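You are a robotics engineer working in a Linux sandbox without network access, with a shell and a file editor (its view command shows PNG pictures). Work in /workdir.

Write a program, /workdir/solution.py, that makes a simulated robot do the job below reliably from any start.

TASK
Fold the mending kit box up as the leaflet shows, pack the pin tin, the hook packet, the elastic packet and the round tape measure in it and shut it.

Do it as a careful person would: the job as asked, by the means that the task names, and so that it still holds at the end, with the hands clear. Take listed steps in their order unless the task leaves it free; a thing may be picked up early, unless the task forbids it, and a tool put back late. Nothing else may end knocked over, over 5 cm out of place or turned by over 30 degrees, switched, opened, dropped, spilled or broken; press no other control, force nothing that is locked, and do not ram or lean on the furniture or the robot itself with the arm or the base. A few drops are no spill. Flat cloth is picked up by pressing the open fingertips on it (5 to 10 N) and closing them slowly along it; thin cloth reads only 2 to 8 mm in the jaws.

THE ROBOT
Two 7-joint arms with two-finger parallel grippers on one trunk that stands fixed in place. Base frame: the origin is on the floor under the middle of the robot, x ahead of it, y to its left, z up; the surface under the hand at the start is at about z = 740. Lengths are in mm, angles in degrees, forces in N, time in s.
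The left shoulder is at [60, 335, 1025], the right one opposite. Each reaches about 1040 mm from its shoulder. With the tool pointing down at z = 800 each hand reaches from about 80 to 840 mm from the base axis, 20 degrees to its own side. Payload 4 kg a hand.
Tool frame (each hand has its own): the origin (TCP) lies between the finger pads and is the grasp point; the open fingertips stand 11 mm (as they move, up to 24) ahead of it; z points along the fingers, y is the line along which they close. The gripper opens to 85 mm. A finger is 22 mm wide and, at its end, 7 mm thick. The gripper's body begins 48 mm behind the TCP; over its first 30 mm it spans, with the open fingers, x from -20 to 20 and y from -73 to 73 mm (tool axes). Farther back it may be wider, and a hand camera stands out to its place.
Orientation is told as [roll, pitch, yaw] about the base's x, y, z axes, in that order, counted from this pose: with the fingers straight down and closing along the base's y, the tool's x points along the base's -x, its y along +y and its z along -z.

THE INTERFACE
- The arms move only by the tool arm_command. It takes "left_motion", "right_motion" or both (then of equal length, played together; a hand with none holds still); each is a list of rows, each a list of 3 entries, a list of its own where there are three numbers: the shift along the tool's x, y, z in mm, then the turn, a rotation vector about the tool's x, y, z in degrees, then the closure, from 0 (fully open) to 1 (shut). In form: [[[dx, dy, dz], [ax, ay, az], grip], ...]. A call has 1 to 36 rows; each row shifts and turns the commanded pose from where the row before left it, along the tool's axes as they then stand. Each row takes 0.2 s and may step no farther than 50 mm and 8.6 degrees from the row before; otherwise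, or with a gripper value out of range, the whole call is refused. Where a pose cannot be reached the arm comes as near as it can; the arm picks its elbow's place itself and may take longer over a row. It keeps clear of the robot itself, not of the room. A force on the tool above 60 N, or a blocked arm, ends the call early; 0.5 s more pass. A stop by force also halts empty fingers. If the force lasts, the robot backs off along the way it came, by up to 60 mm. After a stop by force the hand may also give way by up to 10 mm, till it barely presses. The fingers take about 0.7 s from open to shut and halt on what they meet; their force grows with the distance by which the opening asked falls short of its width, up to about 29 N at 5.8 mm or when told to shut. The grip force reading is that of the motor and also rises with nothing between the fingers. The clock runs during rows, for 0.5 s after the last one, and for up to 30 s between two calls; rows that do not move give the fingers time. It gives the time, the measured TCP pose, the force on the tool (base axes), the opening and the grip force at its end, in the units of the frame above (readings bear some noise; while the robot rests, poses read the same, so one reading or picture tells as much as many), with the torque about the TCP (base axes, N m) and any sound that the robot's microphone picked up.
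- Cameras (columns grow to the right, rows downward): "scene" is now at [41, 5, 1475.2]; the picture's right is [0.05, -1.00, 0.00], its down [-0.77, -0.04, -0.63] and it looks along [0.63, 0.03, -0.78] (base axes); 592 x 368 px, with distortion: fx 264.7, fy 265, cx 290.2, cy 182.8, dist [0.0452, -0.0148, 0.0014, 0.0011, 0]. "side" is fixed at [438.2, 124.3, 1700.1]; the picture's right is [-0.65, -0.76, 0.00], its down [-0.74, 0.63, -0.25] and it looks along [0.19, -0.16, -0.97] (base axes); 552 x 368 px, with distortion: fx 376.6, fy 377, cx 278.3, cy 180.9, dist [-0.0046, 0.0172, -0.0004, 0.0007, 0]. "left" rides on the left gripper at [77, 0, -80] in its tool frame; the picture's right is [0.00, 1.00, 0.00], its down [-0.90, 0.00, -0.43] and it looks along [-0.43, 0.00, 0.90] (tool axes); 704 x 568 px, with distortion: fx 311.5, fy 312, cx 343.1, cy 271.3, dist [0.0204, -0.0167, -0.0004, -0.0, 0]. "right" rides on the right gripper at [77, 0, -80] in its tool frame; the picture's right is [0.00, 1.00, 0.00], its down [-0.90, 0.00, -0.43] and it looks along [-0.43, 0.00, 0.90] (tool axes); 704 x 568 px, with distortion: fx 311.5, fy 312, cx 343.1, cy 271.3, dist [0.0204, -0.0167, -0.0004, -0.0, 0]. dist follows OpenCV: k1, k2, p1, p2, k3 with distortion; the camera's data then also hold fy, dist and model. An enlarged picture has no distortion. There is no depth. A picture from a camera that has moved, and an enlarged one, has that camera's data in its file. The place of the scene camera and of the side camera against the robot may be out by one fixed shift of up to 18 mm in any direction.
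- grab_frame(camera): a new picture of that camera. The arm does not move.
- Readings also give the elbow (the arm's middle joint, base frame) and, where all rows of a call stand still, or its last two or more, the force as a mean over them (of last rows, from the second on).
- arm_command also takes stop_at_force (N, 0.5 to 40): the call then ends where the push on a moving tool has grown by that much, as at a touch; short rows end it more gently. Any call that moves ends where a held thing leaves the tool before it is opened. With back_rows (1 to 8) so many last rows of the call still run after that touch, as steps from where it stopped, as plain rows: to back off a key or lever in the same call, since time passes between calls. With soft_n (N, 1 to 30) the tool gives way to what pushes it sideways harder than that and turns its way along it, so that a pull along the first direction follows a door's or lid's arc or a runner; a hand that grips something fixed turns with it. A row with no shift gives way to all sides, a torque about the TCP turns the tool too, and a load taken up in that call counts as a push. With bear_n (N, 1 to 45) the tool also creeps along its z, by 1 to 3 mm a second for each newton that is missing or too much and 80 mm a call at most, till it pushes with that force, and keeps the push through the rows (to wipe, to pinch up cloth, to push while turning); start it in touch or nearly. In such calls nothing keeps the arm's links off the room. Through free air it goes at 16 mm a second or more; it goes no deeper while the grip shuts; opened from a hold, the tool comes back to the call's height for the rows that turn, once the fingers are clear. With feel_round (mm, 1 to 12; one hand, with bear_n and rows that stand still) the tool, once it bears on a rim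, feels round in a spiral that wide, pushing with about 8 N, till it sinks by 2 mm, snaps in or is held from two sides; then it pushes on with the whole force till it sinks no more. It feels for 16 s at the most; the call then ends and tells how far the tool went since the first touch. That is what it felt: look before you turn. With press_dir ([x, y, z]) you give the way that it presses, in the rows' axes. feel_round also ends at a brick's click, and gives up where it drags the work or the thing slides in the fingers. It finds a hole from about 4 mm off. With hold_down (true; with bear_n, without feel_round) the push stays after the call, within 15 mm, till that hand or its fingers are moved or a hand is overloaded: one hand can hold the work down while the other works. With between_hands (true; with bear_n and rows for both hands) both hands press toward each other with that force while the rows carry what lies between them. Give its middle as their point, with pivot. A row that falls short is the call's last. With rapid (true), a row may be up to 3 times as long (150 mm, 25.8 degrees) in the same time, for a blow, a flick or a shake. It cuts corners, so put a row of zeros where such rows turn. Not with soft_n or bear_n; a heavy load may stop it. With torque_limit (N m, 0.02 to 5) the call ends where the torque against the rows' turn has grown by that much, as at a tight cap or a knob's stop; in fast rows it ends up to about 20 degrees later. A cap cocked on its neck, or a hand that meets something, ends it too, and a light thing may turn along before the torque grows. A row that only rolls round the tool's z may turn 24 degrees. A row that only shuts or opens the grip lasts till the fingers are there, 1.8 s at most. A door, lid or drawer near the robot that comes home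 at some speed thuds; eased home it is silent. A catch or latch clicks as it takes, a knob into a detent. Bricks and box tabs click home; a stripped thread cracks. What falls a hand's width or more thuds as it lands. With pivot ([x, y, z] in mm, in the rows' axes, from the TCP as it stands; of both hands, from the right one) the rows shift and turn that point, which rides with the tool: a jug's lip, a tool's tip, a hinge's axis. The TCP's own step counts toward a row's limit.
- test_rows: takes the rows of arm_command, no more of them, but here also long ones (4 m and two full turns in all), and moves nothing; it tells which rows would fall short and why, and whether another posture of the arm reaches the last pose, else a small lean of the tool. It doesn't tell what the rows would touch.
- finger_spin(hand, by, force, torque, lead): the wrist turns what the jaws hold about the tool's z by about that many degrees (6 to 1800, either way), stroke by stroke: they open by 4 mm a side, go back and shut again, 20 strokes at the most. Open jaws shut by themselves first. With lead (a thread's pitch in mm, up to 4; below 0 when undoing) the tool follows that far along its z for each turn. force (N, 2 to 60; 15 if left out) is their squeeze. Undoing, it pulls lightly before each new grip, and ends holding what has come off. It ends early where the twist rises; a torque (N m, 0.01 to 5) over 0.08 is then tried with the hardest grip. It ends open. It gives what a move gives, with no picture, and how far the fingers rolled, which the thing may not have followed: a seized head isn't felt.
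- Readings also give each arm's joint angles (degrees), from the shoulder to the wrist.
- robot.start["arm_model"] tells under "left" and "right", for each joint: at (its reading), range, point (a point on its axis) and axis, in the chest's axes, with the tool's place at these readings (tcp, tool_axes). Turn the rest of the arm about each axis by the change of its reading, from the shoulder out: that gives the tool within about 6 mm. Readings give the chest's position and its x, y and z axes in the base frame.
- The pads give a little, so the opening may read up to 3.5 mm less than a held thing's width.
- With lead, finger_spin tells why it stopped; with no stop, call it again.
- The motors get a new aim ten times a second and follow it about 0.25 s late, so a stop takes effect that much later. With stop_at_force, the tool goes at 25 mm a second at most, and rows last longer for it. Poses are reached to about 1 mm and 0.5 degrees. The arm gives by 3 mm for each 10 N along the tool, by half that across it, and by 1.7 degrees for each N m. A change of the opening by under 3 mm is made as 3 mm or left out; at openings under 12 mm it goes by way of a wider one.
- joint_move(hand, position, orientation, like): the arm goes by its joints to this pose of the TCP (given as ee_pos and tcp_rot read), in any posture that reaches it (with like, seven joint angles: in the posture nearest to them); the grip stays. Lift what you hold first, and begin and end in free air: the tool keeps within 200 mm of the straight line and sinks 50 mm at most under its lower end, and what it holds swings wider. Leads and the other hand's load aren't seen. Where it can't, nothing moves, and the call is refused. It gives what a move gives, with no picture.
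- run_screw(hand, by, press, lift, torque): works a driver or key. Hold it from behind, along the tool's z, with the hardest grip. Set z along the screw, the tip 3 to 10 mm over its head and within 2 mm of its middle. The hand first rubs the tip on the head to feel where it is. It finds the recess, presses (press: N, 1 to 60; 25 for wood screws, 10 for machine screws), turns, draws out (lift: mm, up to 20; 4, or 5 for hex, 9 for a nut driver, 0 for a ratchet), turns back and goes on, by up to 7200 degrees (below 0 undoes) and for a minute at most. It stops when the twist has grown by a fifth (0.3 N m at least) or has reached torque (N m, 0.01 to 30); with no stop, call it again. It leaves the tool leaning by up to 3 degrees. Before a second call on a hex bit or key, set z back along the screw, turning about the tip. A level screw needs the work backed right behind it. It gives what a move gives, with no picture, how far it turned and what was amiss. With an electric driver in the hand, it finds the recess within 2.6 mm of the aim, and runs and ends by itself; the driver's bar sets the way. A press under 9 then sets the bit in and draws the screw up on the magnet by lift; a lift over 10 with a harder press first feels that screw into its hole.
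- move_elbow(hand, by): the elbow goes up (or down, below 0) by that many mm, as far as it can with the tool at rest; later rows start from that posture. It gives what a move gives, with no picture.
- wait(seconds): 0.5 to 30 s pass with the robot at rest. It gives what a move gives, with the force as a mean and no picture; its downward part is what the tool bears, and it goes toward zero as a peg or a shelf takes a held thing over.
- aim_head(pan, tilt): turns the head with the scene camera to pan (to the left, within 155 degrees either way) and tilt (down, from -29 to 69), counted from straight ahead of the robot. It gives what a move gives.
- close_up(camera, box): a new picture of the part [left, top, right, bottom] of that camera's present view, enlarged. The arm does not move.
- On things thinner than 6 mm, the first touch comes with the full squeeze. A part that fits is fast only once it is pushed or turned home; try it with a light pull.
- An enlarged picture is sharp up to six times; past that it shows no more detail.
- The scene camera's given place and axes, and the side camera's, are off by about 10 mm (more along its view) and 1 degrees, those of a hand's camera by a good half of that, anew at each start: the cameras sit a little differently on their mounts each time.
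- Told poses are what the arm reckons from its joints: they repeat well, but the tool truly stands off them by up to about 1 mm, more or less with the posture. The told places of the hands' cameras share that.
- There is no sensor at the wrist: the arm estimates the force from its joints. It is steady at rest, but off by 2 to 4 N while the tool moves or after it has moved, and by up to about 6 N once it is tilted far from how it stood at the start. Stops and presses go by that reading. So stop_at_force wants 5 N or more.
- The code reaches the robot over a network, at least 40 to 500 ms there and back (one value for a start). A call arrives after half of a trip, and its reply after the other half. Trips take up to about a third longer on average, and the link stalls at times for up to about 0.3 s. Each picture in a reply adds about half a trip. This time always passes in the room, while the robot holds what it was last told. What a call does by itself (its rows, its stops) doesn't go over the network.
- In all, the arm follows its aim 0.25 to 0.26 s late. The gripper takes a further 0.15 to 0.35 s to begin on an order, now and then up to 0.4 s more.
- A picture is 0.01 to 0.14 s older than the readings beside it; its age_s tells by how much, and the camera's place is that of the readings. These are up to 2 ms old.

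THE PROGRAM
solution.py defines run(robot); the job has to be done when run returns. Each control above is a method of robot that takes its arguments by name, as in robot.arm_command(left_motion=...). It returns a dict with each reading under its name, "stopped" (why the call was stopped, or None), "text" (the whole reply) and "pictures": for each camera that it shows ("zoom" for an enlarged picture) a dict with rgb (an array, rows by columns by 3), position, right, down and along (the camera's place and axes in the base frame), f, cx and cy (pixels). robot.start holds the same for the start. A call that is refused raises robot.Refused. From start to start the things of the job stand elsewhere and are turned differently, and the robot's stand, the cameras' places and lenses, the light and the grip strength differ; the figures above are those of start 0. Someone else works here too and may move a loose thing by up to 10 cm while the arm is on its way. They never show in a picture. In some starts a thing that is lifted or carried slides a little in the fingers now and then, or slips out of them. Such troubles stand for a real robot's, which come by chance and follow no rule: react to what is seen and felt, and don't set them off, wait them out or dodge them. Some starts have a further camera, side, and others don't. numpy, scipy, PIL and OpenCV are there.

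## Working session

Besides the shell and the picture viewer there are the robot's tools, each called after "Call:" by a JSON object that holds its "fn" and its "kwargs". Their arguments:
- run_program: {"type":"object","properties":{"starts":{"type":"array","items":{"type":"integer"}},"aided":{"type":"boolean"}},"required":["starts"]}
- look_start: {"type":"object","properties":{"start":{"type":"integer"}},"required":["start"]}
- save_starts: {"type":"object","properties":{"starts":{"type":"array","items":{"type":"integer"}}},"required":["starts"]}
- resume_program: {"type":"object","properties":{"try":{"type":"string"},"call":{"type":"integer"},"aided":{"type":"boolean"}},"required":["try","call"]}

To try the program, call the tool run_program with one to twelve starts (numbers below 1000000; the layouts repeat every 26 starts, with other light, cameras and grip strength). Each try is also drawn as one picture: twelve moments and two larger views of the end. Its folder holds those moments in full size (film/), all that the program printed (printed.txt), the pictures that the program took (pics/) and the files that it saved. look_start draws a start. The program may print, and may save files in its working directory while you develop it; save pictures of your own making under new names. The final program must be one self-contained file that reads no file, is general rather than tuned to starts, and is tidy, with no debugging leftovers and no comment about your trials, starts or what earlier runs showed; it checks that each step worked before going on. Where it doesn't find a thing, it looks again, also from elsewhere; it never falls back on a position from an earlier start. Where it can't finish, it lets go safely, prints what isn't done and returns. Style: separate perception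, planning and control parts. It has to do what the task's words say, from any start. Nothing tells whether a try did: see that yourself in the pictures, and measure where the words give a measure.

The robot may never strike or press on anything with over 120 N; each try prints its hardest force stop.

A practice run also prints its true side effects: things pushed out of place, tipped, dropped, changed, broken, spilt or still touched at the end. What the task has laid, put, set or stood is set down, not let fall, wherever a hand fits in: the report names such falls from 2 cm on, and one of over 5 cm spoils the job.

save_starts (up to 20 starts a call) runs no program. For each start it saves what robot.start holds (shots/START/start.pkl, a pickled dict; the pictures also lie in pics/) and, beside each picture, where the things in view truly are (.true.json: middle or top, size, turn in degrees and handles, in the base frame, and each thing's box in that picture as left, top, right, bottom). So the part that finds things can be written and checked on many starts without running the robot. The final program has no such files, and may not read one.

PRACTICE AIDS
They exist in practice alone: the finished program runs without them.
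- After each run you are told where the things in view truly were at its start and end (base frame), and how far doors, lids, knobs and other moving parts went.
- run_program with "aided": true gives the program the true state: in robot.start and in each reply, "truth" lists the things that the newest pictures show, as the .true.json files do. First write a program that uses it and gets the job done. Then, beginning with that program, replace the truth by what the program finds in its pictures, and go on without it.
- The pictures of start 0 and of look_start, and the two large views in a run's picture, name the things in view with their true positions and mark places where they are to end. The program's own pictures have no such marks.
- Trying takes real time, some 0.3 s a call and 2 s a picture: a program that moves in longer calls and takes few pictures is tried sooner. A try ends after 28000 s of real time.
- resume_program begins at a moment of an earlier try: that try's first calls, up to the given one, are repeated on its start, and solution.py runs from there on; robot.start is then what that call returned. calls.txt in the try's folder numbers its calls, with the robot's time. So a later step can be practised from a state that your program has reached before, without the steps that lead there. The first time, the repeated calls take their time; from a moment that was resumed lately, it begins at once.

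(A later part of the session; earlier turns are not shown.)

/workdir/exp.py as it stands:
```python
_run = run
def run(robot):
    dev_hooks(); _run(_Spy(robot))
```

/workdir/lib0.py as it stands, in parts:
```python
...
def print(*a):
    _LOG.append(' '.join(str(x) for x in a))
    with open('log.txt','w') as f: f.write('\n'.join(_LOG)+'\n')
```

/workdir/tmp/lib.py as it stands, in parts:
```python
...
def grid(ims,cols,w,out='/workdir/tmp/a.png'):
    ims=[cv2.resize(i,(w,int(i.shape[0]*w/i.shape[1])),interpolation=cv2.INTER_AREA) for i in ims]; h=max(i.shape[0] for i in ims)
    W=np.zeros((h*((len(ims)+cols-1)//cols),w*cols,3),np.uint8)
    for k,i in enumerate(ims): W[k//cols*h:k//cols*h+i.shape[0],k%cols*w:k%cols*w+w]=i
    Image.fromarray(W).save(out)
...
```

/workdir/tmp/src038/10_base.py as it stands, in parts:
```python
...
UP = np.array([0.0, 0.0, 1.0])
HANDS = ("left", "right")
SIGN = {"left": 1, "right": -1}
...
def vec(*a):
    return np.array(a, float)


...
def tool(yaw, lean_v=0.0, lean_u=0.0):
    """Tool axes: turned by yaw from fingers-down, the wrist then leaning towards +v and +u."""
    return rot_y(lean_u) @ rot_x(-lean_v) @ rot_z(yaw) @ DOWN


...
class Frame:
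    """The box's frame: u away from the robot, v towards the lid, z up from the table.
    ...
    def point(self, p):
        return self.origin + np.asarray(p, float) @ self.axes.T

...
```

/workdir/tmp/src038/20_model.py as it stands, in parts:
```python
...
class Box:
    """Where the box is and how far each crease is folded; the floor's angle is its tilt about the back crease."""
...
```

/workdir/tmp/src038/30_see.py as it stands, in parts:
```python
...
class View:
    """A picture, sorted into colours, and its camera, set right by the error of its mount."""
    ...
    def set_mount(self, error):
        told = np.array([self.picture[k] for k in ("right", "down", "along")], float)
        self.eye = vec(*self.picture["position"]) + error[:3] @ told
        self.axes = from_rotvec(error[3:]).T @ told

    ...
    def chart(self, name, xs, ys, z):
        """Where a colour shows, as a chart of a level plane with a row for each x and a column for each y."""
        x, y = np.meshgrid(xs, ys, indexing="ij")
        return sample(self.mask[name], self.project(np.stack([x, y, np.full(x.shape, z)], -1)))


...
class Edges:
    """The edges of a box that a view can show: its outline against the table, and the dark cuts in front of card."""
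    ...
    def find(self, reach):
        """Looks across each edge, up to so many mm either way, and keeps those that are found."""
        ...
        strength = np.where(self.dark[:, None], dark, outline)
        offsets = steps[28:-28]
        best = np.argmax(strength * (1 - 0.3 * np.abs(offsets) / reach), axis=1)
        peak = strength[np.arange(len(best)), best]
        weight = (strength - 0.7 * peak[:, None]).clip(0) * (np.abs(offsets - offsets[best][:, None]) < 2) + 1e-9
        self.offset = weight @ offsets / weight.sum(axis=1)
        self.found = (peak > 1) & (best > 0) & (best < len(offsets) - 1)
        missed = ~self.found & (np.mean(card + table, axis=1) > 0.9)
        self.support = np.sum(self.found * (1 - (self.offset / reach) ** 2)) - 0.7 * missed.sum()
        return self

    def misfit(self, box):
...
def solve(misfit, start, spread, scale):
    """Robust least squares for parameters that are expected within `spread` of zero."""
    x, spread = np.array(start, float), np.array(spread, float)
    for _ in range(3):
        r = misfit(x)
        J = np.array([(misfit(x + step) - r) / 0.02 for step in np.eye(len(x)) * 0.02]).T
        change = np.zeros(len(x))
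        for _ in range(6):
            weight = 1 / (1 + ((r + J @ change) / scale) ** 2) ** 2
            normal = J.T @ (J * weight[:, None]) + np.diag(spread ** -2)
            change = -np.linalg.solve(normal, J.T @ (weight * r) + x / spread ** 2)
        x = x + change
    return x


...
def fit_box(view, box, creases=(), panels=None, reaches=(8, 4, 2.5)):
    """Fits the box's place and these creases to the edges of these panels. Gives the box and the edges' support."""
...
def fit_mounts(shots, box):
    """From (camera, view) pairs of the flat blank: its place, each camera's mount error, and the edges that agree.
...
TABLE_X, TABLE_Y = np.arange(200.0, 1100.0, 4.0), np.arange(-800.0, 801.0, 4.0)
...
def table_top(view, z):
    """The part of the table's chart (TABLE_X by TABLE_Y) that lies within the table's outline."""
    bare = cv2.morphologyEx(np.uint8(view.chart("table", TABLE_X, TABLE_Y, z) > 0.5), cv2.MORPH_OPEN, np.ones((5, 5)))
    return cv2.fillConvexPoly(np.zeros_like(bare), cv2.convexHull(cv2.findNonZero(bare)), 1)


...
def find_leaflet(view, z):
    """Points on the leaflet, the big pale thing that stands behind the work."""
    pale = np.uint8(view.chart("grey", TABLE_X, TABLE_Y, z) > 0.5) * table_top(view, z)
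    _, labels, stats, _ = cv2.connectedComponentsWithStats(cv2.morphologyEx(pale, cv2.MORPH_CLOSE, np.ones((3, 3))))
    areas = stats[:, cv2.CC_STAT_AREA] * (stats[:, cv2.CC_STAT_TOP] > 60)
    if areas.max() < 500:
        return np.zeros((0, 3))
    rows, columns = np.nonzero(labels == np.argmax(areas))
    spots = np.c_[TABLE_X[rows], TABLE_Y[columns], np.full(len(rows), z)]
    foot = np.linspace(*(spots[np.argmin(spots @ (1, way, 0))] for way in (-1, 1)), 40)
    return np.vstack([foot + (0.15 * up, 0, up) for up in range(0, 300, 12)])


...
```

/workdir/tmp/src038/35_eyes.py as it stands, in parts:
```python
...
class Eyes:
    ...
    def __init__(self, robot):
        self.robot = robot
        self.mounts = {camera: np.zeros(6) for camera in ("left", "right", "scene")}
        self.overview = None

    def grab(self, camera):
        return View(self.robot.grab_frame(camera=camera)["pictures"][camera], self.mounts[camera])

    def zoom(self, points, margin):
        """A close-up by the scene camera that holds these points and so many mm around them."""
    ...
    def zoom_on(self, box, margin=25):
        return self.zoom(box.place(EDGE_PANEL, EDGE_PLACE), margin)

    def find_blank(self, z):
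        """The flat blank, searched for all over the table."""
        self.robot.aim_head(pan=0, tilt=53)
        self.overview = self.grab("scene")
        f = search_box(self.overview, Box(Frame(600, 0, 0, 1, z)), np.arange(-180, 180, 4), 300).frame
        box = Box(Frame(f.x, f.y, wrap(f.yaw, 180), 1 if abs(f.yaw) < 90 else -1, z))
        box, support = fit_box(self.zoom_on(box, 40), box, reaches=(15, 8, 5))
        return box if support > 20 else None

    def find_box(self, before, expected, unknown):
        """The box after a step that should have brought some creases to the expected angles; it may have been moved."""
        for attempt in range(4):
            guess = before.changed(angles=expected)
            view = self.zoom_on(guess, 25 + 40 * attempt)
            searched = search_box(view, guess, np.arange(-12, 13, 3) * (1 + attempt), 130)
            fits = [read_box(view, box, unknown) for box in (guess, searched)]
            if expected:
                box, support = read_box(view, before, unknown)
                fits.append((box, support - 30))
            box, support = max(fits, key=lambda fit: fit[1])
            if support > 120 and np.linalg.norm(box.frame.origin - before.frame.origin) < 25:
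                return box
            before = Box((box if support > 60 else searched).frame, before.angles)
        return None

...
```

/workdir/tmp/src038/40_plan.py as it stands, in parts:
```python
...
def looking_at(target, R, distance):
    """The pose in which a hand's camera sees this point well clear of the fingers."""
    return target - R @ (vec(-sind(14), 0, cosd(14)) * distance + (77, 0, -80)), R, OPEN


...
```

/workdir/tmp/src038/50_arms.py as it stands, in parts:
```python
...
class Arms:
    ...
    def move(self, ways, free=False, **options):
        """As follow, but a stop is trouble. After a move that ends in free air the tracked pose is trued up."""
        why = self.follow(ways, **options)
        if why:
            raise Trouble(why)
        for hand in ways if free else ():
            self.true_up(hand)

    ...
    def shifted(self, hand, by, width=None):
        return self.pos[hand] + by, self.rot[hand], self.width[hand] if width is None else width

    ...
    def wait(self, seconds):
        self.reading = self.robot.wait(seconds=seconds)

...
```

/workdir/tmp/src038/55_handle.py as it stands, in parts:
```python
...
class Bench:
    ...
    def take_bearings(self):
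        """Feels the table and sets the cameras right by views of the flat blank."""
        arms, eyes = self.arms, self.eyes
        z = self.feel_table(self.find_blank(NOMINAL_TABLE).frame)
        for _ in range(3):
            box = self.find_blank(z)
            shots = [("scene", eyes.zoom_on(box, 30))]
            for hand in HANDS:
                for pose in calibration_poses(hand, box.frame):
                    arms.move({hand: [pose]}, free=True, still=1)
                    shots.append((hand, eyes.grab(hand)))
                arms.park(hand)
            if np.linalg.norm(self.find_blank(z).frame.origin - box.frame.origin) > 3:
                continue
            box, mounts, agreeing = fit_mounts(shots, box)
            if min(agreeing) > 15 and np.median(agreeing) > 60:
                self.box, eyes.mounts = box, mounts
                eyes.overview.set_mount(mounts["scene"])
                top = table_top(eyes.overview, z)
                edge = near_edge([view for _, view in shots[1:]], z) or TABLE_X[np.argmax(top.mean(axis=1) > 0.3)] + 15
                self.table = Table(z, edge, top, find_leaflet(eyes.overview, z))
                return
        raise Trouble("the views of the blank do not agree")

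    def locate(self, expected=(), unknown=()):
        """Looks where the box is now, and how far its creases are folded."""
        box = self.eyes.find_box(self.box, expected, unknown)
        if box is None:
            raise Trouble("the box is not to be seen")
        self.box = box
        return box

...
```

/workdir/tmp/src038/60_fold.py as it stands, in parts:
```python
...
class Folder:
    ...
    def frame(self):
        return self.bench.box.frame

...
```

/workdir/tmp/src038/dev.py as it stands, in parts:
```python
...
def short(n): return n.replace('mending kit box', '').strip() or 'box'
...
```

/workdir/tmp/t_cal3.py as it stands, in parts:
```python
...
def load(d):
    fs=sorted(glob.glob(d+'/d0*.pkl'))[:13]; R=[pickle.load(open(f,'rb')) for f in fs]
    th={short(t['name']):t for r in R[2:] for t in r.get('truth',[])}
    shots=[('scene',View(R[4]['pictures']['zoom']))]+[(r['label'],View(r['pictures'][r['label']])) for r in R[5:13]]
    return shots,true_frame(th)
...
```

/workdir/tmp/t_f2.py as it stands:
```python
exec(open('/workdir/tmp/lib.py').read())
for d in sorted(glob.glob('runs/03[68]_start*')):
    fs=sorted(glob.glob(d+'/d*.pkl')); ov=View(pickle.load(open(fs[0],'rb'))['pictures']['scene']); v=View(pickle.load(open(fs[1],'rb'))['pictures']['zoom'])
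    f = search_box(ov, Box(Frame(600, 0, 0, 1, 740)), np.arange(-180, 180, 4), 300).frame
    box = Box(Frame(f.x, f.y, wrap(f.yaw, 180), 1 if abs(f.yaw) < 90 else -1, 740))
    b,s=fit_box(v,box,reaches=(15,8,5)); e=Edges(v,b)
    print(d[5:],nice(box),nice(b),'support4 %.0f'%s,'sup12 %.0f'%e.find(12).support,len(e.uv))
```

View /workdir/runs/038_start6/film.png

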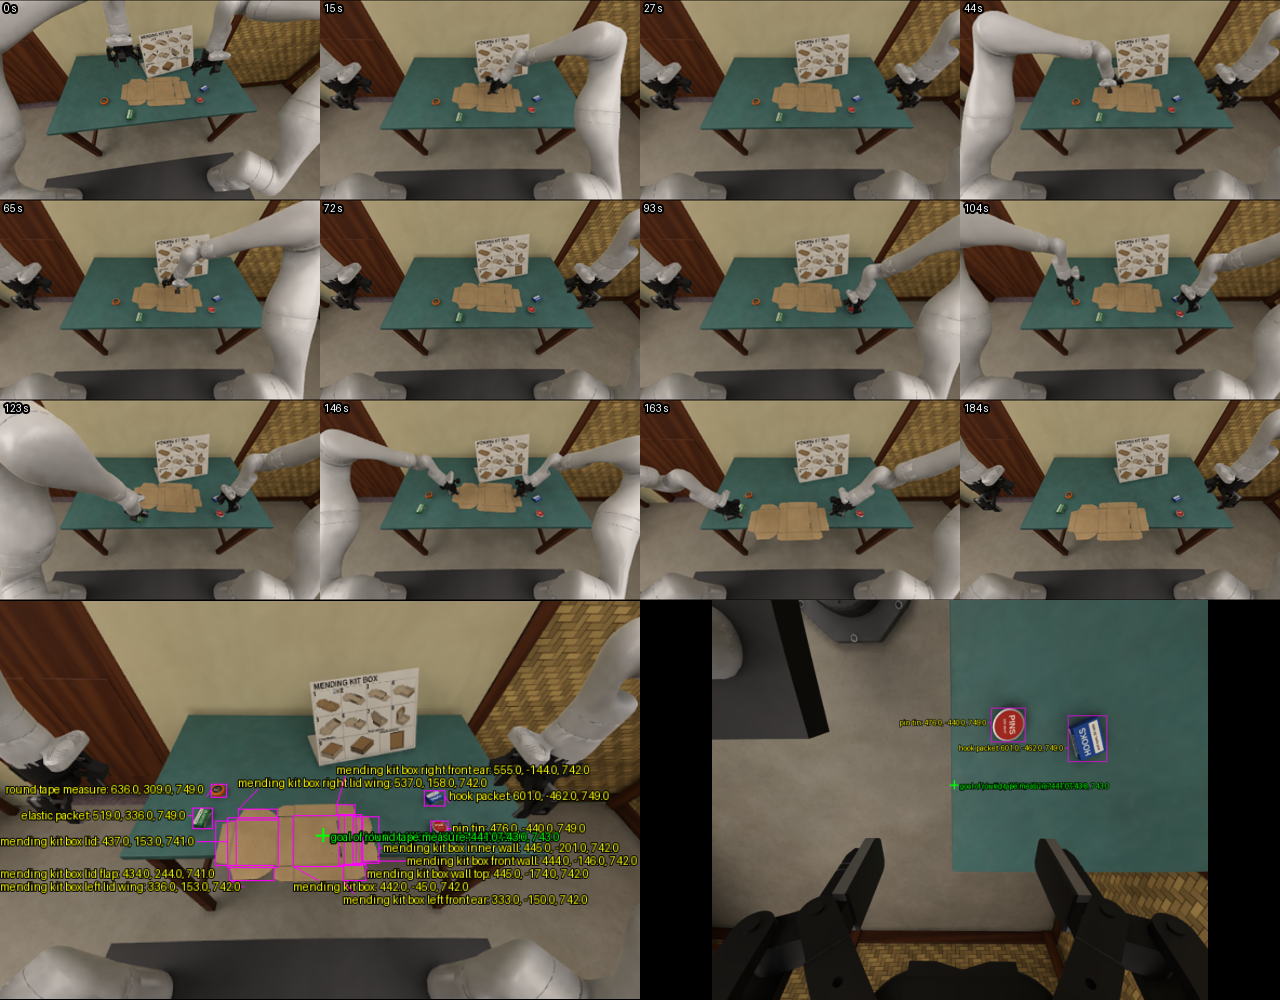

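```bash
cd /workdir && cat > tmp/t_f3.py <<'EOF'
exec(open('/workdir/tmp/lib.py').read())
ims=[]
for d in sorted(glob.glob('runs/03[68]_start*')):
    S=sorted(glob.glob(d+'/S*.pkl'))
    if not S: continue
    s=pickle.load(open(S[0],'rb')); ov=View(pickle.load(open(d+'/d003_scene.pkl','rb'))['pictures']['scene'],s['mounts']['scene']); z=s['table'][0]
    g=ov.chart('grey',TABLE_X,TABLE_Y,z); top=table_top(ov,z)
    im=np.dstack([g*255,top*120,ov.chart('card',TABLE_X,TABLE_Y,z)*255]).astype(np.uint8)
    for p in find_leaflet(ov,z)[:40]: cv2.circle(im,(int((p[1]+800)/4),int((p[0]-200)/4)),1,(255,255,255),-1)
    im=np.ascontiguousarray(im[::-1,::-1]); cv2.putText(im,d[14:],(3,215),0,.7,(255,255,255),2); ims.append(im)
grid(ims,4,401)
EOF
python3 tmp/t_f3.py
cat > tmp/t_f4.py <<'EOF'
exec(open('/workdir/tmp/lib.py').read())
for d in sorted(glob.glob('runs/03[68]_start*')):
    out=[]
    for f in sorted(glob.glob(d+'/S*.pkl')):
        s=pickle.load(open(f,'rb')); v=View(pickle.load(open(d+'/d%s_zoom.pkl'%f[-7:-4],'rb'))['pictures']['zoom'],s['mounts']['scene'])
        e=Edges(v,Box(Frame(*s['frame']),s['angles'])).find(4); good=np.sum(e.found*(1-(e.offset/4)**2)); missed=(good-e.support)/.7
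        out.append((e.support,e.support/(e.found.sum()+missed),f[-7:-4]))
    if out: print(d[5:],' '.join('%s:%.0f'%(o[2],o[0]) for o in sorted(out)[:5]),'| ratio',' '.join('%s:%.2f'%(o[2],o[1]) for o in sorted(out,key=lambda o:o[1])[:4]))
EOF
python3 tmp/t_f4.py
```

```text
036_start0 025:175 024:224 023:237 040:253 019:253 | ratio 053:0.84 069:0.84 037:0.85 058:0.85
036_start12 024:237 073:258 074:261 044:262 018:266 | ratio 073:0.74 074:0.74 062:0.82 018:0.82
036_start15 025:186 070:239 024:240 069:240 040:250 | ratio 058:0.86 063:0.86 053:0.87 048:0.87
036_start16 025:259 040:270 070:272 069:274 033:283 | ratio 069:0.83 070:0.84 053:0.85 058:0.85
036_start2 024:225 039:260 022:270 068:273 069:274 | ratio 022:0.82 024:0.82 023:0.83 068:0.84
036_start9 022:147 021:195 037:236 030:239 023:250 | ratio 021:0.81 055:0.82 022:0.82 068:0.83
038_start10 028:157 027:199 026:209 025:229 022:230 | ratio 026:0.78 028:0.79 027:0.79 080:0.81
038_start11 026:228 020:233 023:235 072:267 042:269 | ratio 060:0.83 024:0.83 065:0.83 050:0.83
038_start14 028:144 027:194 026:197 025:237 022:237 | ratio 028:0.80 074:0.81 073:0.82 027:0.82
038_start18 032:157 031:198 029:215 026:216 021:216 | ratio 045:0.70 031:0.79 032:0.79 030:0.81
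038_start3 030:223 076:229 027:265 028:266 024:268 | ratio 027:0.80 028:0.81 025:0.82 026:0.83
038_start31 025:160 024:197 041:259 020:262 023:266 | ratio 024:0.76 025:0.80 020:0.80 033:0.81
038_start33 030:176 029:229 028:233 075:265 027:266 | ratio 075:0.80 076:0.80 059:0.85 064:0.85
038_start6 026:154 025:269 024:275 021:279 | ratio 026:0.81 025:0.82 024:0.85 021:0.87
038_start8 032:170 031:217 030:229 029:252 021:260 | ratio 077:0.81 071:0.81 078:0.82 061:0.82
```

View /workdir/tmp/a.png

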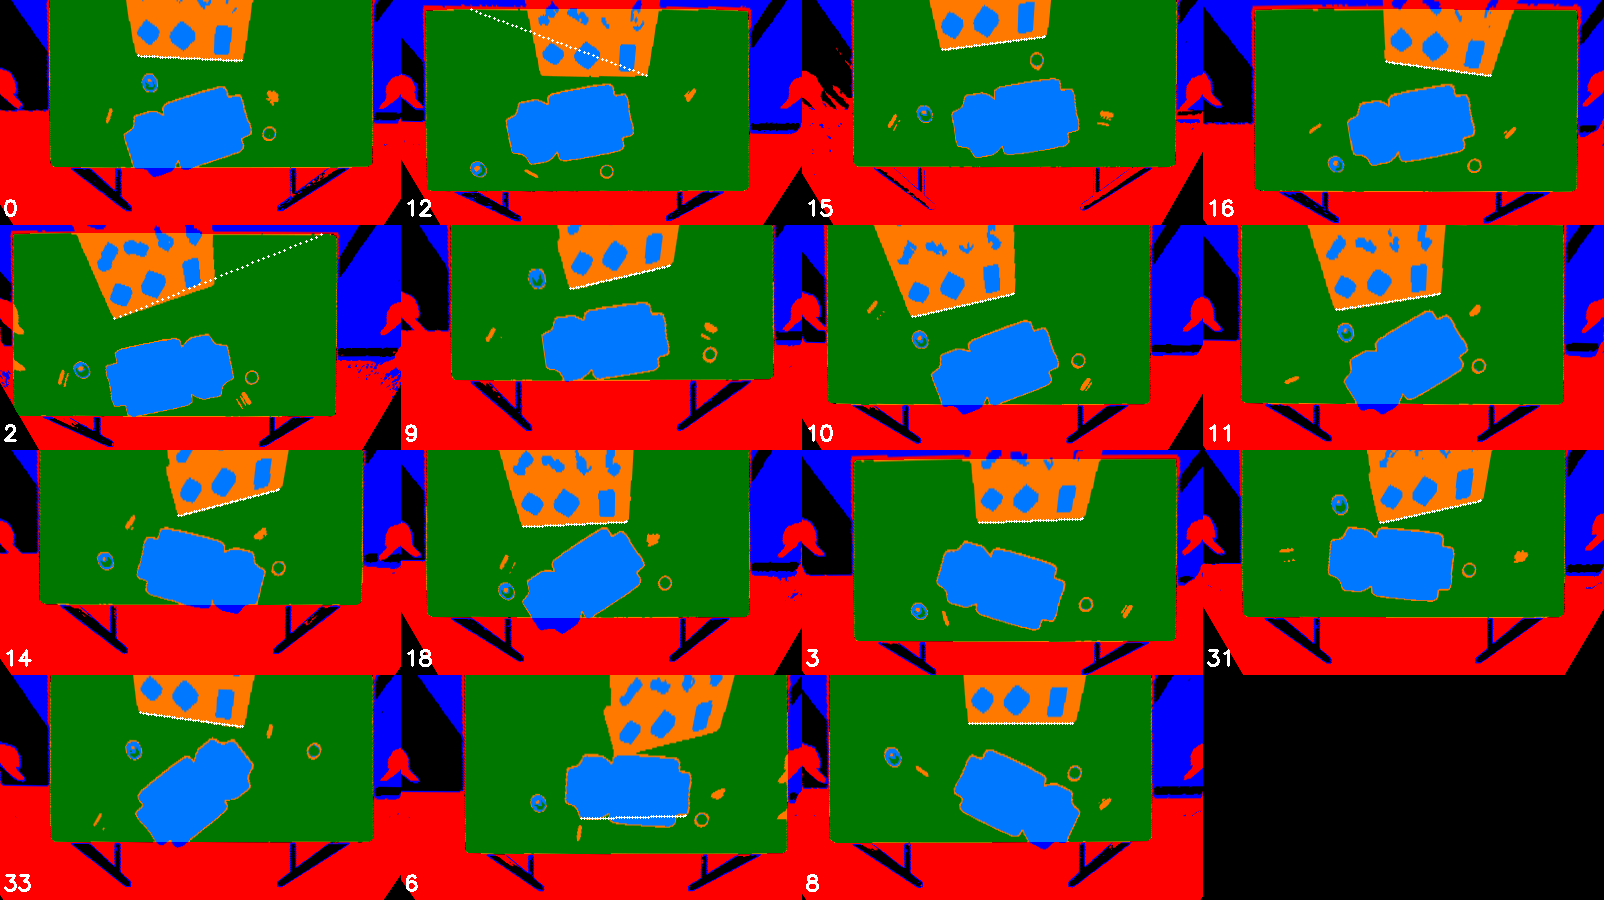

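```bash
cd /workdir && cat > tmp/ed.py <<'EOF'
def sub(f,a,b):
    f='/workdir/src/'+f; s=open(f).read(); assert s.count(a)==1,(f,a,s.count(a)); open(f,'w').write(s.replace(a,b))
EOF
python3 - <<'EOF'
exec(open('tmp/ed.py').read())
sub('30_see.py','cv2.morphologyEx(pale, cv2.MORPH_CLOSE, np.ones((3, 3)))','cv2.morphologyEx(pale, cv2.MORPH_OPEN, np.ones((5, 5)))')
sub('30_see.py','''- 0.7 * missed.sum()
''','''- 0.7 * missed.sum()
        self.share = self.support / max(130, self.found.sum() + missed.sum())
''')
sub('35_eyes.py','''    def find_blank(self, z):
        """The flat blank, searched for all over the table."""
        self.robot.aim_head(pan=0, tilt=53)
''','''    def find_blank(self, z, pan, tilt):
        """Roughly where the flat blank is, searched for all over the table with the head turned this way."""
        self.robot.aim_head(pan=pan, tilt=tilt)
''')
sub('35_eyes.py','''        box, support = fit_box(self.zoom_on(box, 40), box, reaches=(15, 8, 5))
        return box if support > 20 else None
''','''        view = self.zoom_on(box, 40)
        box, _ = fit_box(view, box, reaches=(20, 15))
        return box if Edges(view, box).find(20).share > 0.2 else None
''')
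sub('35_eyes.py','''            box, support = max(fits, key=lambda fit: fit[1])
            if support > 120 and np.linalg.norm(box.frame.origin - before.frame.origin) < 25:
                return box
            before = Box((box if support > 60 else searched).frame, before.angles)
''','''            box, _ = max(fits, key=lambda fit: fit[1])
            share = Edges(view, box).find(4).share
            if share > 0.45 and np.linalg.norm(box.frame.origin - before.frame.origin) < 25:
                return box
            before = Box((box if share > 0.2 else searched).frame, before.angles)
''')
sub('55_handle.py','''        for _ in range(3):
            box = self.eyes.find_blank(z)
            if box:
                return box
            self.arms.wait(2)
''','''        for pan, tilt in ((0, 53), (12, 47), (-12, 59)):
            box = self.eyes.find_blank(z, pan, tilt)
            if box:
                return box
''')
sub('55_handle.py','''            box = self.find_blank(z)
            shots''','''            eyes.forget_mounts()
            box = self.find_blank(z)
            shots''')
sub('55_handle.py','''            if np.linalg.norm(self.find_blank(z).frame.origin - box.frame.origin) > 3:
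                continue
            box, mounts, agreeing = fit_mounts(shots, box)
            if min(agreeing) > 15 and np.median(agreeing) > 60:
                self.box, eyes.mounts = box, mounts
                eyes.overview.set_mount(mounts["scene"])
''','''            box, eyes.mounts, agreeing = fit_mounts(shots, box)
            self.box = eyes.find_box(box, (), ())
            unmoved = self.box and np.linalg.norm(self.box.frame.origin - box.frame.origin) < 2
            if unmoved and min(agreeing) > 15 and np.median(agreeing) > 60:
''')
sub('35_eyes.py','''        self.mounts = {camera: np.zeros(6) for camera in ("left", "right", "scene")}
        self.overview = None
''','''        self.overview = None
        self.forget_mounts()

    def forget_mounts(self):
        self.mounts = {camera: np.zeros(6) for camera in ("left", "right", "scene")}
''')
EOF
python3 tmp/t_f3.py
sed -i 's/b,s=fit_box(v,box,reaches=(15,8,5))/b,s=fit_box(v,box,reaches=(20,15))/; s/.sup12 %.0f.%e.find(12).support/"share20 %.2f"%e.find(20).share/' tmp/t_f2.py; python3 tmp/t_f2.py
cat > tmp/t_mv.py <<'EOF'
exec(open('/workdir/tmp/lib.py').read())
for d in sorted(glob.glob('runs/%s_start*'%sys.argv[1])):
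    last={}; out=[]
    for f in sorted(glob.glob(d+'/d*.pkl')):
        r=pickle.load(open(f,'rb'))
        for t in r.get('truth',[]):
            n=short(t['name'])
            if 'now' in t or 'centre' not in t: continue
            p=vec(*t['centre'])
            if n in last and np.linalg.norm(p-last[n])>12 and p[2]<751: out.append('%s@%s %s'%(n.split()[-2] if ' ' in n else n,f.split('/')[-1][1:6],(p-last[n])[:2].round().astype(int).tolist()))
            last[n]=p
    print(d[14:],'; '.join(out))
EOF
python3 tmp/t_mv.py '03[68]'
```

```text
036_start0 (604.0,-20.0,20.0)  (603.2,-23.7,17.5)  support4 201 share20 0.83 336
036_start12 (560.0,56.0,12.0)  (561.4,56.4,11.5)  support4 46 share20 0.77 336
036_start15 (624.0,-140.0,8.0)  (625.6,-139.5,8.9)  support4 305 share20 0.95 335
036_start16 (612.0,-72.0,12.0)  (610.2,-73.7,10.5)  support4 223 share20 0.91 336
036_start2 (476.0,176.0,12.0)  (477.9,175.2,11.4)  support4 269 share20 0.87 332
036_start9 (652.0,-92.0,8.0)  (652.9,-91.5,8.5)  support4 228 share20 0.81 334
038_start1 (648.0,-56.0,-20.0)  (648.8,-45.4,-21.0)  support4 -57 share20 0.49 335
038_start10 (556.0,-60.0,20.0)  (557.5,-58.8,21.4)  support4 211 share20 0.80 321
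038_start11 (584.0,-48.0,32.0)  (583.8,-49.6,31.8)  support4 202 share20 0.80 315
038_start13 (644.0,0.0,-8.0)  (644.2,4.1,-6.5)  support4 46 share20 0.76 336
038_start14 (604.0,56.0,-16.0)  (604.7,56.9,-14.3)  support4 192 share20 0.85 336
038_start18 (628.0,36.0,36.0)  (627.7,32.5,33.8)  support4 155 share20 0.74 332
038_start3 (548.0,-40.0,-16.0)  (547.2,-40.8,-16.6)  support4 236 share20 0.79 336
038_start31 (656.0,-20.0,-4.0)  (653.9,-19.3,-5.1)  support4 251 share20 0.79 336
038_start33 (576.0,44.0,40.0)  (574.7,41.5,39.0)  support4 51 share20 0.87 315
038_start4 (596.0,152.0,0.0)  (598.9,143.5,-0.5)  support4 -27 share20 0.64 335
038_start6 (616.0,-132.0,-4.0)  (615.5,-133.4,-3.5)  support4 245 share20 0.83 334
038_start8 (636.0,-12.0,-28.0)  (635.7,-13.1,-26.0)  support4 252 share20 0.80 336
0 elastic@017_r [12, 55]; pin@018_l [99, -107]; tape@019_z [-28, 160]; box@023_z [-28, -35]; box@044_z [1, -14]
12 elastic@017_r [130, 174]; pin@018_z [50, -378]; box@022_z [-57, -96]; box@034_z [0, -24]; box@036_z [0, -23]; box@039_z [3, -16]; box@048_z [1, -14]
15 elastic@017_r [1, 14]; hook@018_l [0, -22]; tape@019_r [2, 31]; pin@020_z [-110, -218]; box@024_z [-73, 68]; box@044_z [0, -15]
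16 hook@017_l [2, -21]; elastic@018_r [54, -1]; pin@019_l [27, -122]; tape@020_z [9, 183]; box@024_z [-61, 44]; box@044_z [0, -13]
2 pin@017_r [115, -134]; hook@018_z [54, -276]; box@022_z [22, -118]; box@023_z [2, -19]; box@043_z [1, 14]
9 tape@017_z [-139, 84]; box@021_z [-56, 32]; box@041_z [0, -15]; elastic@055_z [89, -197]
1 
10 elastic@019_r [-34, -2]; hook@020_l [2, -98]; tape@021_r [-17, 61]; pin@022_z [54, -1]; box@026_z [-34, -16]; box@048_z [-1, -13]; hook@057_z [4, 85]
11 pin@019_l [-62, -59]; tape@020_z [16, 127]; box@024_z [-21, 16]; box@046_z [-1, -14]
13 
14 tape@019_r [23, 1]; pin@020_l [43, -35]; elastic@021_r [-81, 190]; hook@022_z [-13, -185]; box@026_z [-42, -10]; box@048_z [1, 14]
18 tape@019_l [-26, 76]; elastic@020_r [20, 21]; pin@021_z [-34, -85]; pin@025_r [1, -96]; hook@026_z [-13, -91]; box@030_z [-36, -55]; box@031_z [-16, -11]; box@052_z [0, -13]
3 tape@019_r [1, 119]; pin@020_l [73, -104]; elastic@021_z [207, 105]; box@050_z [0, -14]
31 pin@019_l [42, -34]; tape@020_z [-140, 106]; box@024_z [-83, -29]; box@045_z [0, -14]
33 pin@019_l [-56, 11]; elastic@020_r [-1, 40]; hook@021_l [-167, -54]; tape@022_z [-61, 59]; box@026_z [-14, -14]; box@027_z [-18, -12]; box@050_z [0, 13]
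4 
6 pin@019_l [-30, -45]; tape@020_l [61, 61]; elastic@021_z [68, 259]; box@025_z [-95, 63]; box@026_z [-93, 62]
8 tape@019_r [-42, -2]; hook@020_r [2, -57]; pin@021_z [-16, -90]; pin@025_z [19, -15]; box@029_z [-52, 43]; box@030_z [-14, 5]; box@052_z [0, 13]
```

View /workdir/tmp/a.png

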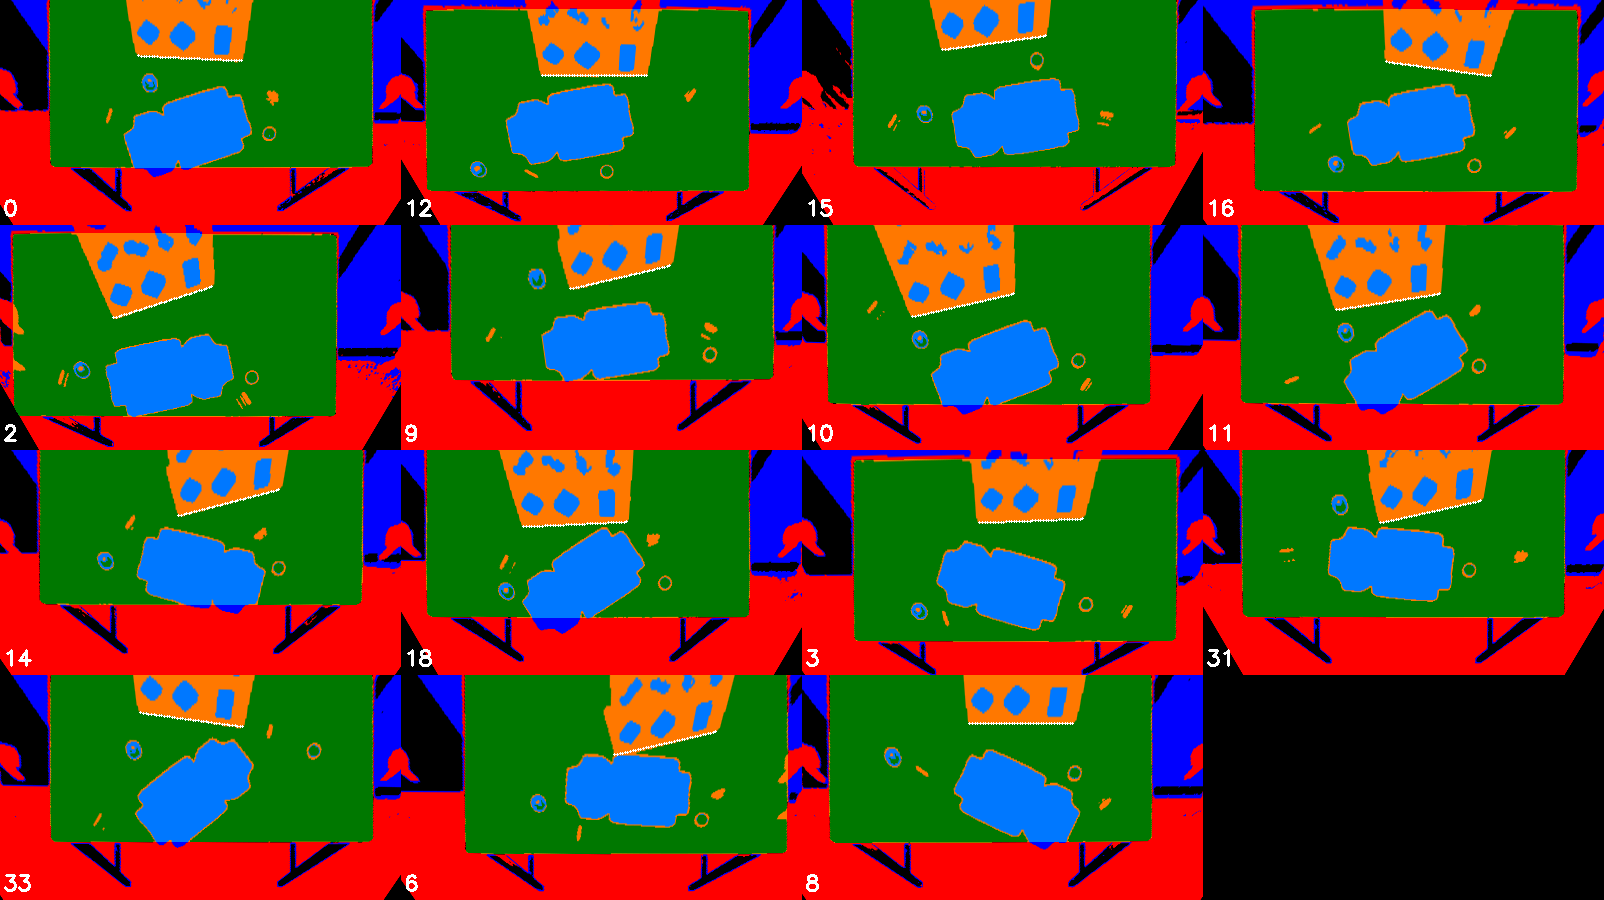

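```bash
cd /workdir && python3 - <<'EOF'
exec(open('tmp/ed.py').read())
sub('55_handle.py','''                top = table_top(eyes.overview, z)
''','''                eyes.overview.set_mount(eyes.mounts["scene"])
                top = table_top(eyes.overview, z)
''')
sub('35_eyes.py','def find_box(self, before, expected, unknown):','def find_box(self, before, expected=(), unknown=(), hand=None):')
sub('35_eyes.py','view = self.zoom_on(guess, 25 + 40 * attempt)','view = self.grab(hand) if hand else self.zoom_on(guess, 25 + 40 * attempt)')
sub('55_handle.py','eyes.find_box(box, (), ())','eyes.find_box(box)')
sub('55_handle.py','''        """Looks where the box is now, and how far its creases are folded."""
        box = self.eyes.find_box(self.box, expected, unknown)
        if box is None:
''','''        """Looks where the box is now and how far its creases are folded, if need be with the upper hand's camera."""
        arms = self.arms
        box = self.eyes.find_box(self.box, expected, unknown)
        if box is None:
            hand = max(HANDS, key=lambda hand: arms.pos[hand][2])
            view = looking_at(self.box.frame.point((0, 64, 0)), tool(90 * SIGN[hand], 40 * SIGN[hand], -10), 430)
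            way = [arms.shifted(hand, 0), arms.shifted(hand, UP * max(0, view[0][2] - arms.pos[hand][2]))]
            arms.move({hand: way + [view]}, free=True, still=1)
            box = self.eyes.find_box(self.box, expected, unknown, hand)
            arms.move({hand: way[::-1]}, free=True)
        if box is None:
''')
EOF
./mk.sh exp.py; ls shots | tr '\n' ' '; ls shots/0 shots/0/pics; cat tmp/t_item.py | head -30
```

```text
0 1 10 11 12 13 14 15 16 17 18 19 2 3 4 5 6 7 8 9 shots/0:
pics
start.pkl

shots/0/pics:
000_left.json
000_left.png
000_left.true.json
000_right.json
000_right.png
000_right.true.json
000_scene.json
000_scene.png
000_scene.true.json
000_side.json
000_side.png
000_side.true.json
import sys; sys.path.insert(0,'/workdir/tmp')
from t_cal import *
import json
for s in range(20):
    st=pickle.load(open(f'shots/{s}/start.pkl','rb')); th={}
    for f in glob.glob(f'shots/{s}/pics/*.true.json'):
        for t in json.load(open(f))['things']: th[t['name'].replace('round ','')]=t
    out=f'{s:2d}'
    for cam in ('scene','left','right'):
        v=View(st['pictures'][cam]); top=table_top(v,740)
        if cam=='scene': out+=f' far {far_limit(v,740):.0f}'
        out+=' |'
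        for n in ITEMS:
            p,q=find_item(v,n,740,top)
            if p is not None: out+=f" {n[0]}{np.linalg.norm(p[:2]-th[n]['centre'][:2]):.0f}"+('' if ITEMS[n][2] else f"/{wrap(p[2]-th[n]['yaw'],180):.0f}")+f"({q:.1f})"
    print(out)
for d in glob.glob('runs/033*'):
    D=loadrun(d); th={short(t['name']):t for k,r in D.items() if k.startswith('cal') or k=='flat-full' for t in r['truth']}; tf=true_frame(th)
    shots=[('scene',View(D['flat']['pictures']['zoom']))]+[(h,View(D[f'cal{h}{i}']['pictures'][h])) for h in('left','right') for i in range(4)]
    bb,m,ag=fit_mounts(shots,Box(tf)); v=View(D['flat-full']['pictures']['scene'],m['scene'])
    print(d,'edge',[near_edge([w],740) for c,w in shots[1:]],far_limit(v,740))
    for n in ITEMS:
        t=th[n.replace('tape','round tape')]; o=[]
        for w in [v]+[w for c,w in shots[1:]]:
            p,q=find_item(w,n,740,table_top(v,740))
            if p is not None: o.append(f"{(p[:2]-t['centre'][:2]).round(1)}"+('' if ITEMS[n][2] else f"/{wrap(p[2]-t['yaw'],180):.0f}")+f"({q:.1f})")
        print('  ',n,*o)
```

Call:
{"fn": "save_starts", "kwargs": {"starts": [520,521,522,523,524,525,526,527,528,529,530,531,532,533,534,535,536,537,538,539]}}

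```text
shots/520: start.pkl, pics/000_scene.true.json, pics/000_right.true.json, pics/000_left.true.json, pics/000_side.true.json
shots/521: start.pkl, pics/000_scene.true.json, pics/000_right.true.json, pics/000_left.true.json, pics/000_side.true.json
shots/522: start.pkl, pics/000_scene.true.json, pics/000_right.true.json, pics/000_left.true.json, pics/000_side.true.json
shots/523: start.pkl, pics/000_scene.true.json, pics/000_right.true.json, pics/000_left.true.json, pics/000_side.true.json
shots/524: start.pkl, pics/000_scene.true.json, pics/000_right.true.json, pics/000_left.true.json, pics/000_side.true.json
shots/525: start.pkl, pics/000_scene.true.json, pics/000_right.true.json, pics/000_left.true.json, pics/000_side.true.json
shots/526: start.pkl, pics/000_scene.true.json, pics/000_right.true.json, pics/000_left.true.json, pics/000_side.true.json
shots/527: start.pkl, pics/000_scene.true.json, pics/000_right.true.json, pics/000_left.true.json, pics/000_side.true.json
shots/528: start.pkl, pics/000_scene.true.json, pics/000_right.true.json, pics/000_left.true.json, pics/000_side.true.json
shots/529: start.pkl, pics/000_scene.true.json, pics/000_right.true.json, pics/000_left.true.json, pics/000_side.true.json
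shots/530: start.pkl, pics/000_scene.true.json, pics/000_right.true.json, pics/000_left.true.json, pics/000_side.true.json
shots/531: start.pkl, pics/000_scene.true.json, pics/000_right.true.json, pics/000_left.true.json, pics/000_side.true.json
shots/532: start.pkl, pics/000_scene.true.json, pics/000_right.true.json, pics/000_left.true.json, pics/000_side.true.json
shots/533: start.pkl, pics/000_scene.true.json, pics/000_right.true.json, pics/000_left.true.json, pics/000_side.true.json
shots/534: start.pkl, pics/000_scene.true.json, pics/000_right.true.json, pics/000_left.true.json, pics/000_side.true.json
shots/535: start.pkl, pics/000_scene.true.json, pics/000_right.true.json, pics/000_left.true.json, pics/000_side.true.json
shots/536: start.pkl, pics/000_scene.true.json, pics/000_right.true.json, pics/000_left.true.json, pics/000_side.true.json
shots/537: start.pkl, pics/000_scene.true.json, pics/000_right.true.json, pics/000_left.true.json, pics/000_side.true.json
shots/538: start.pkl, pics/000_scene.true.json, pics/000_right.true.json, pics/000_left.true.json, pics/000_side.true.json
shots/539: start.pkl, pics/000_scene.true.json, pics/000_right.true.json, pics/000_left.true.json, pics/000_side.true.json
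```

Call:
{"fn": "save_starts", "kwargs": {"starts": [546,547,548,549,550,551,552,553,554,555,556,557,558,559,560,561,562,563,564,565]}}

```text
shots/546: start.pkl, pics/000_scene.true.json, pics/000_right.true.json, pics/000_left.true.json, pics/000_side.true.json
shots/547: start.pkl, pics/000_scene.true.json, pics/000_right.true.json, pics/000_left.true.json, pics/000_side.true.json
shots/548: start.pkl, pics/000_scene.true.json, pics/000_right.true.json, pics/000_left.true.json, pics/000_side.true.json
shots/549: start.pkl, pics/000_scene.true.json, pics/000_right.true.json, pics/000_left.true.json, pics/000_side.true.json
shots/550: start.pkl, pics/000_scene.true.json, pics/000_right.true.json, pics/000_left.true.json, pics/000_side.true.json
shots/551: start.pkl, pics/000_scene.true.json, pics/000_right.true.json, pics/000_left.true.json, pics/000_side.true.json
shots/552: start.pkl, pics/000_scene.true.json, pics/000_right.true.json, pics/000_left.true.json, pics/000_side.true.json
shots/553: start.pkl, pics/000_scene.true.json, pics/000_right.true.json, pics/000_left.true.json, pics/000_side.true.json
shots/554: start.pkl, pics/000_scene.true.json, pics/000_right.true.json, pics/000_left.true.json, pics/000_side.true.json
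shots/555: start.pkl, pics/000_scene.true.json, pics/000_right.true.json, pics/000_left.true.json, pics/000_side.true.json
shots/556: start.pkl, pics/000_scene.true.json, pics/000_right.true.json, pics/000_left.true.json, pics/000_side.true.json
shots/557: start.pkl, pics/000_scene.true.json, pics/000_right.true.json, pics/000_left.true.json, pics/000_side.true.json
shots/558: start.pkl, pics/000_scene.true.json, pics/000_right.true.json, pics/000_left.true.json, pics/000_side.true.json
shots/559: start.pkl, pics/000_scene.true.json, pics/000_right.true.json, pics/000_left.true.json, pics/000_side.true.json
shots/560: start.pkl, pics/000_scene.true.json, pics/000_right.true.json, pics/000_left.true.json, pics/000_side.true.json
shots/561: start.pkl, pics/000_scene.true.json, pics/000_right.true.json, pics/000_left.true.json, pics/000_side.true.json
shots/562: start.pkl, pics/000_scene.true.json, pics/000_right.true.json, pics/000_left.true.json, pics/000_side.true.json
shots/563: start.pkl, pics/000_scene.true.json, pics/000_right.true.json, pics/000_left.true.json, pics/000_side.true.json
shots/564: start.pkl, pics/000_scene.true.json, pics/000_right.true.json, pics/000_left.true.json, pics/000_side.true.json
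shots/565: start.pkl, pics/000_scene.true.json, pics/000_right.true.json, pics/000_left.true.json, pics/000_side.true.json
```

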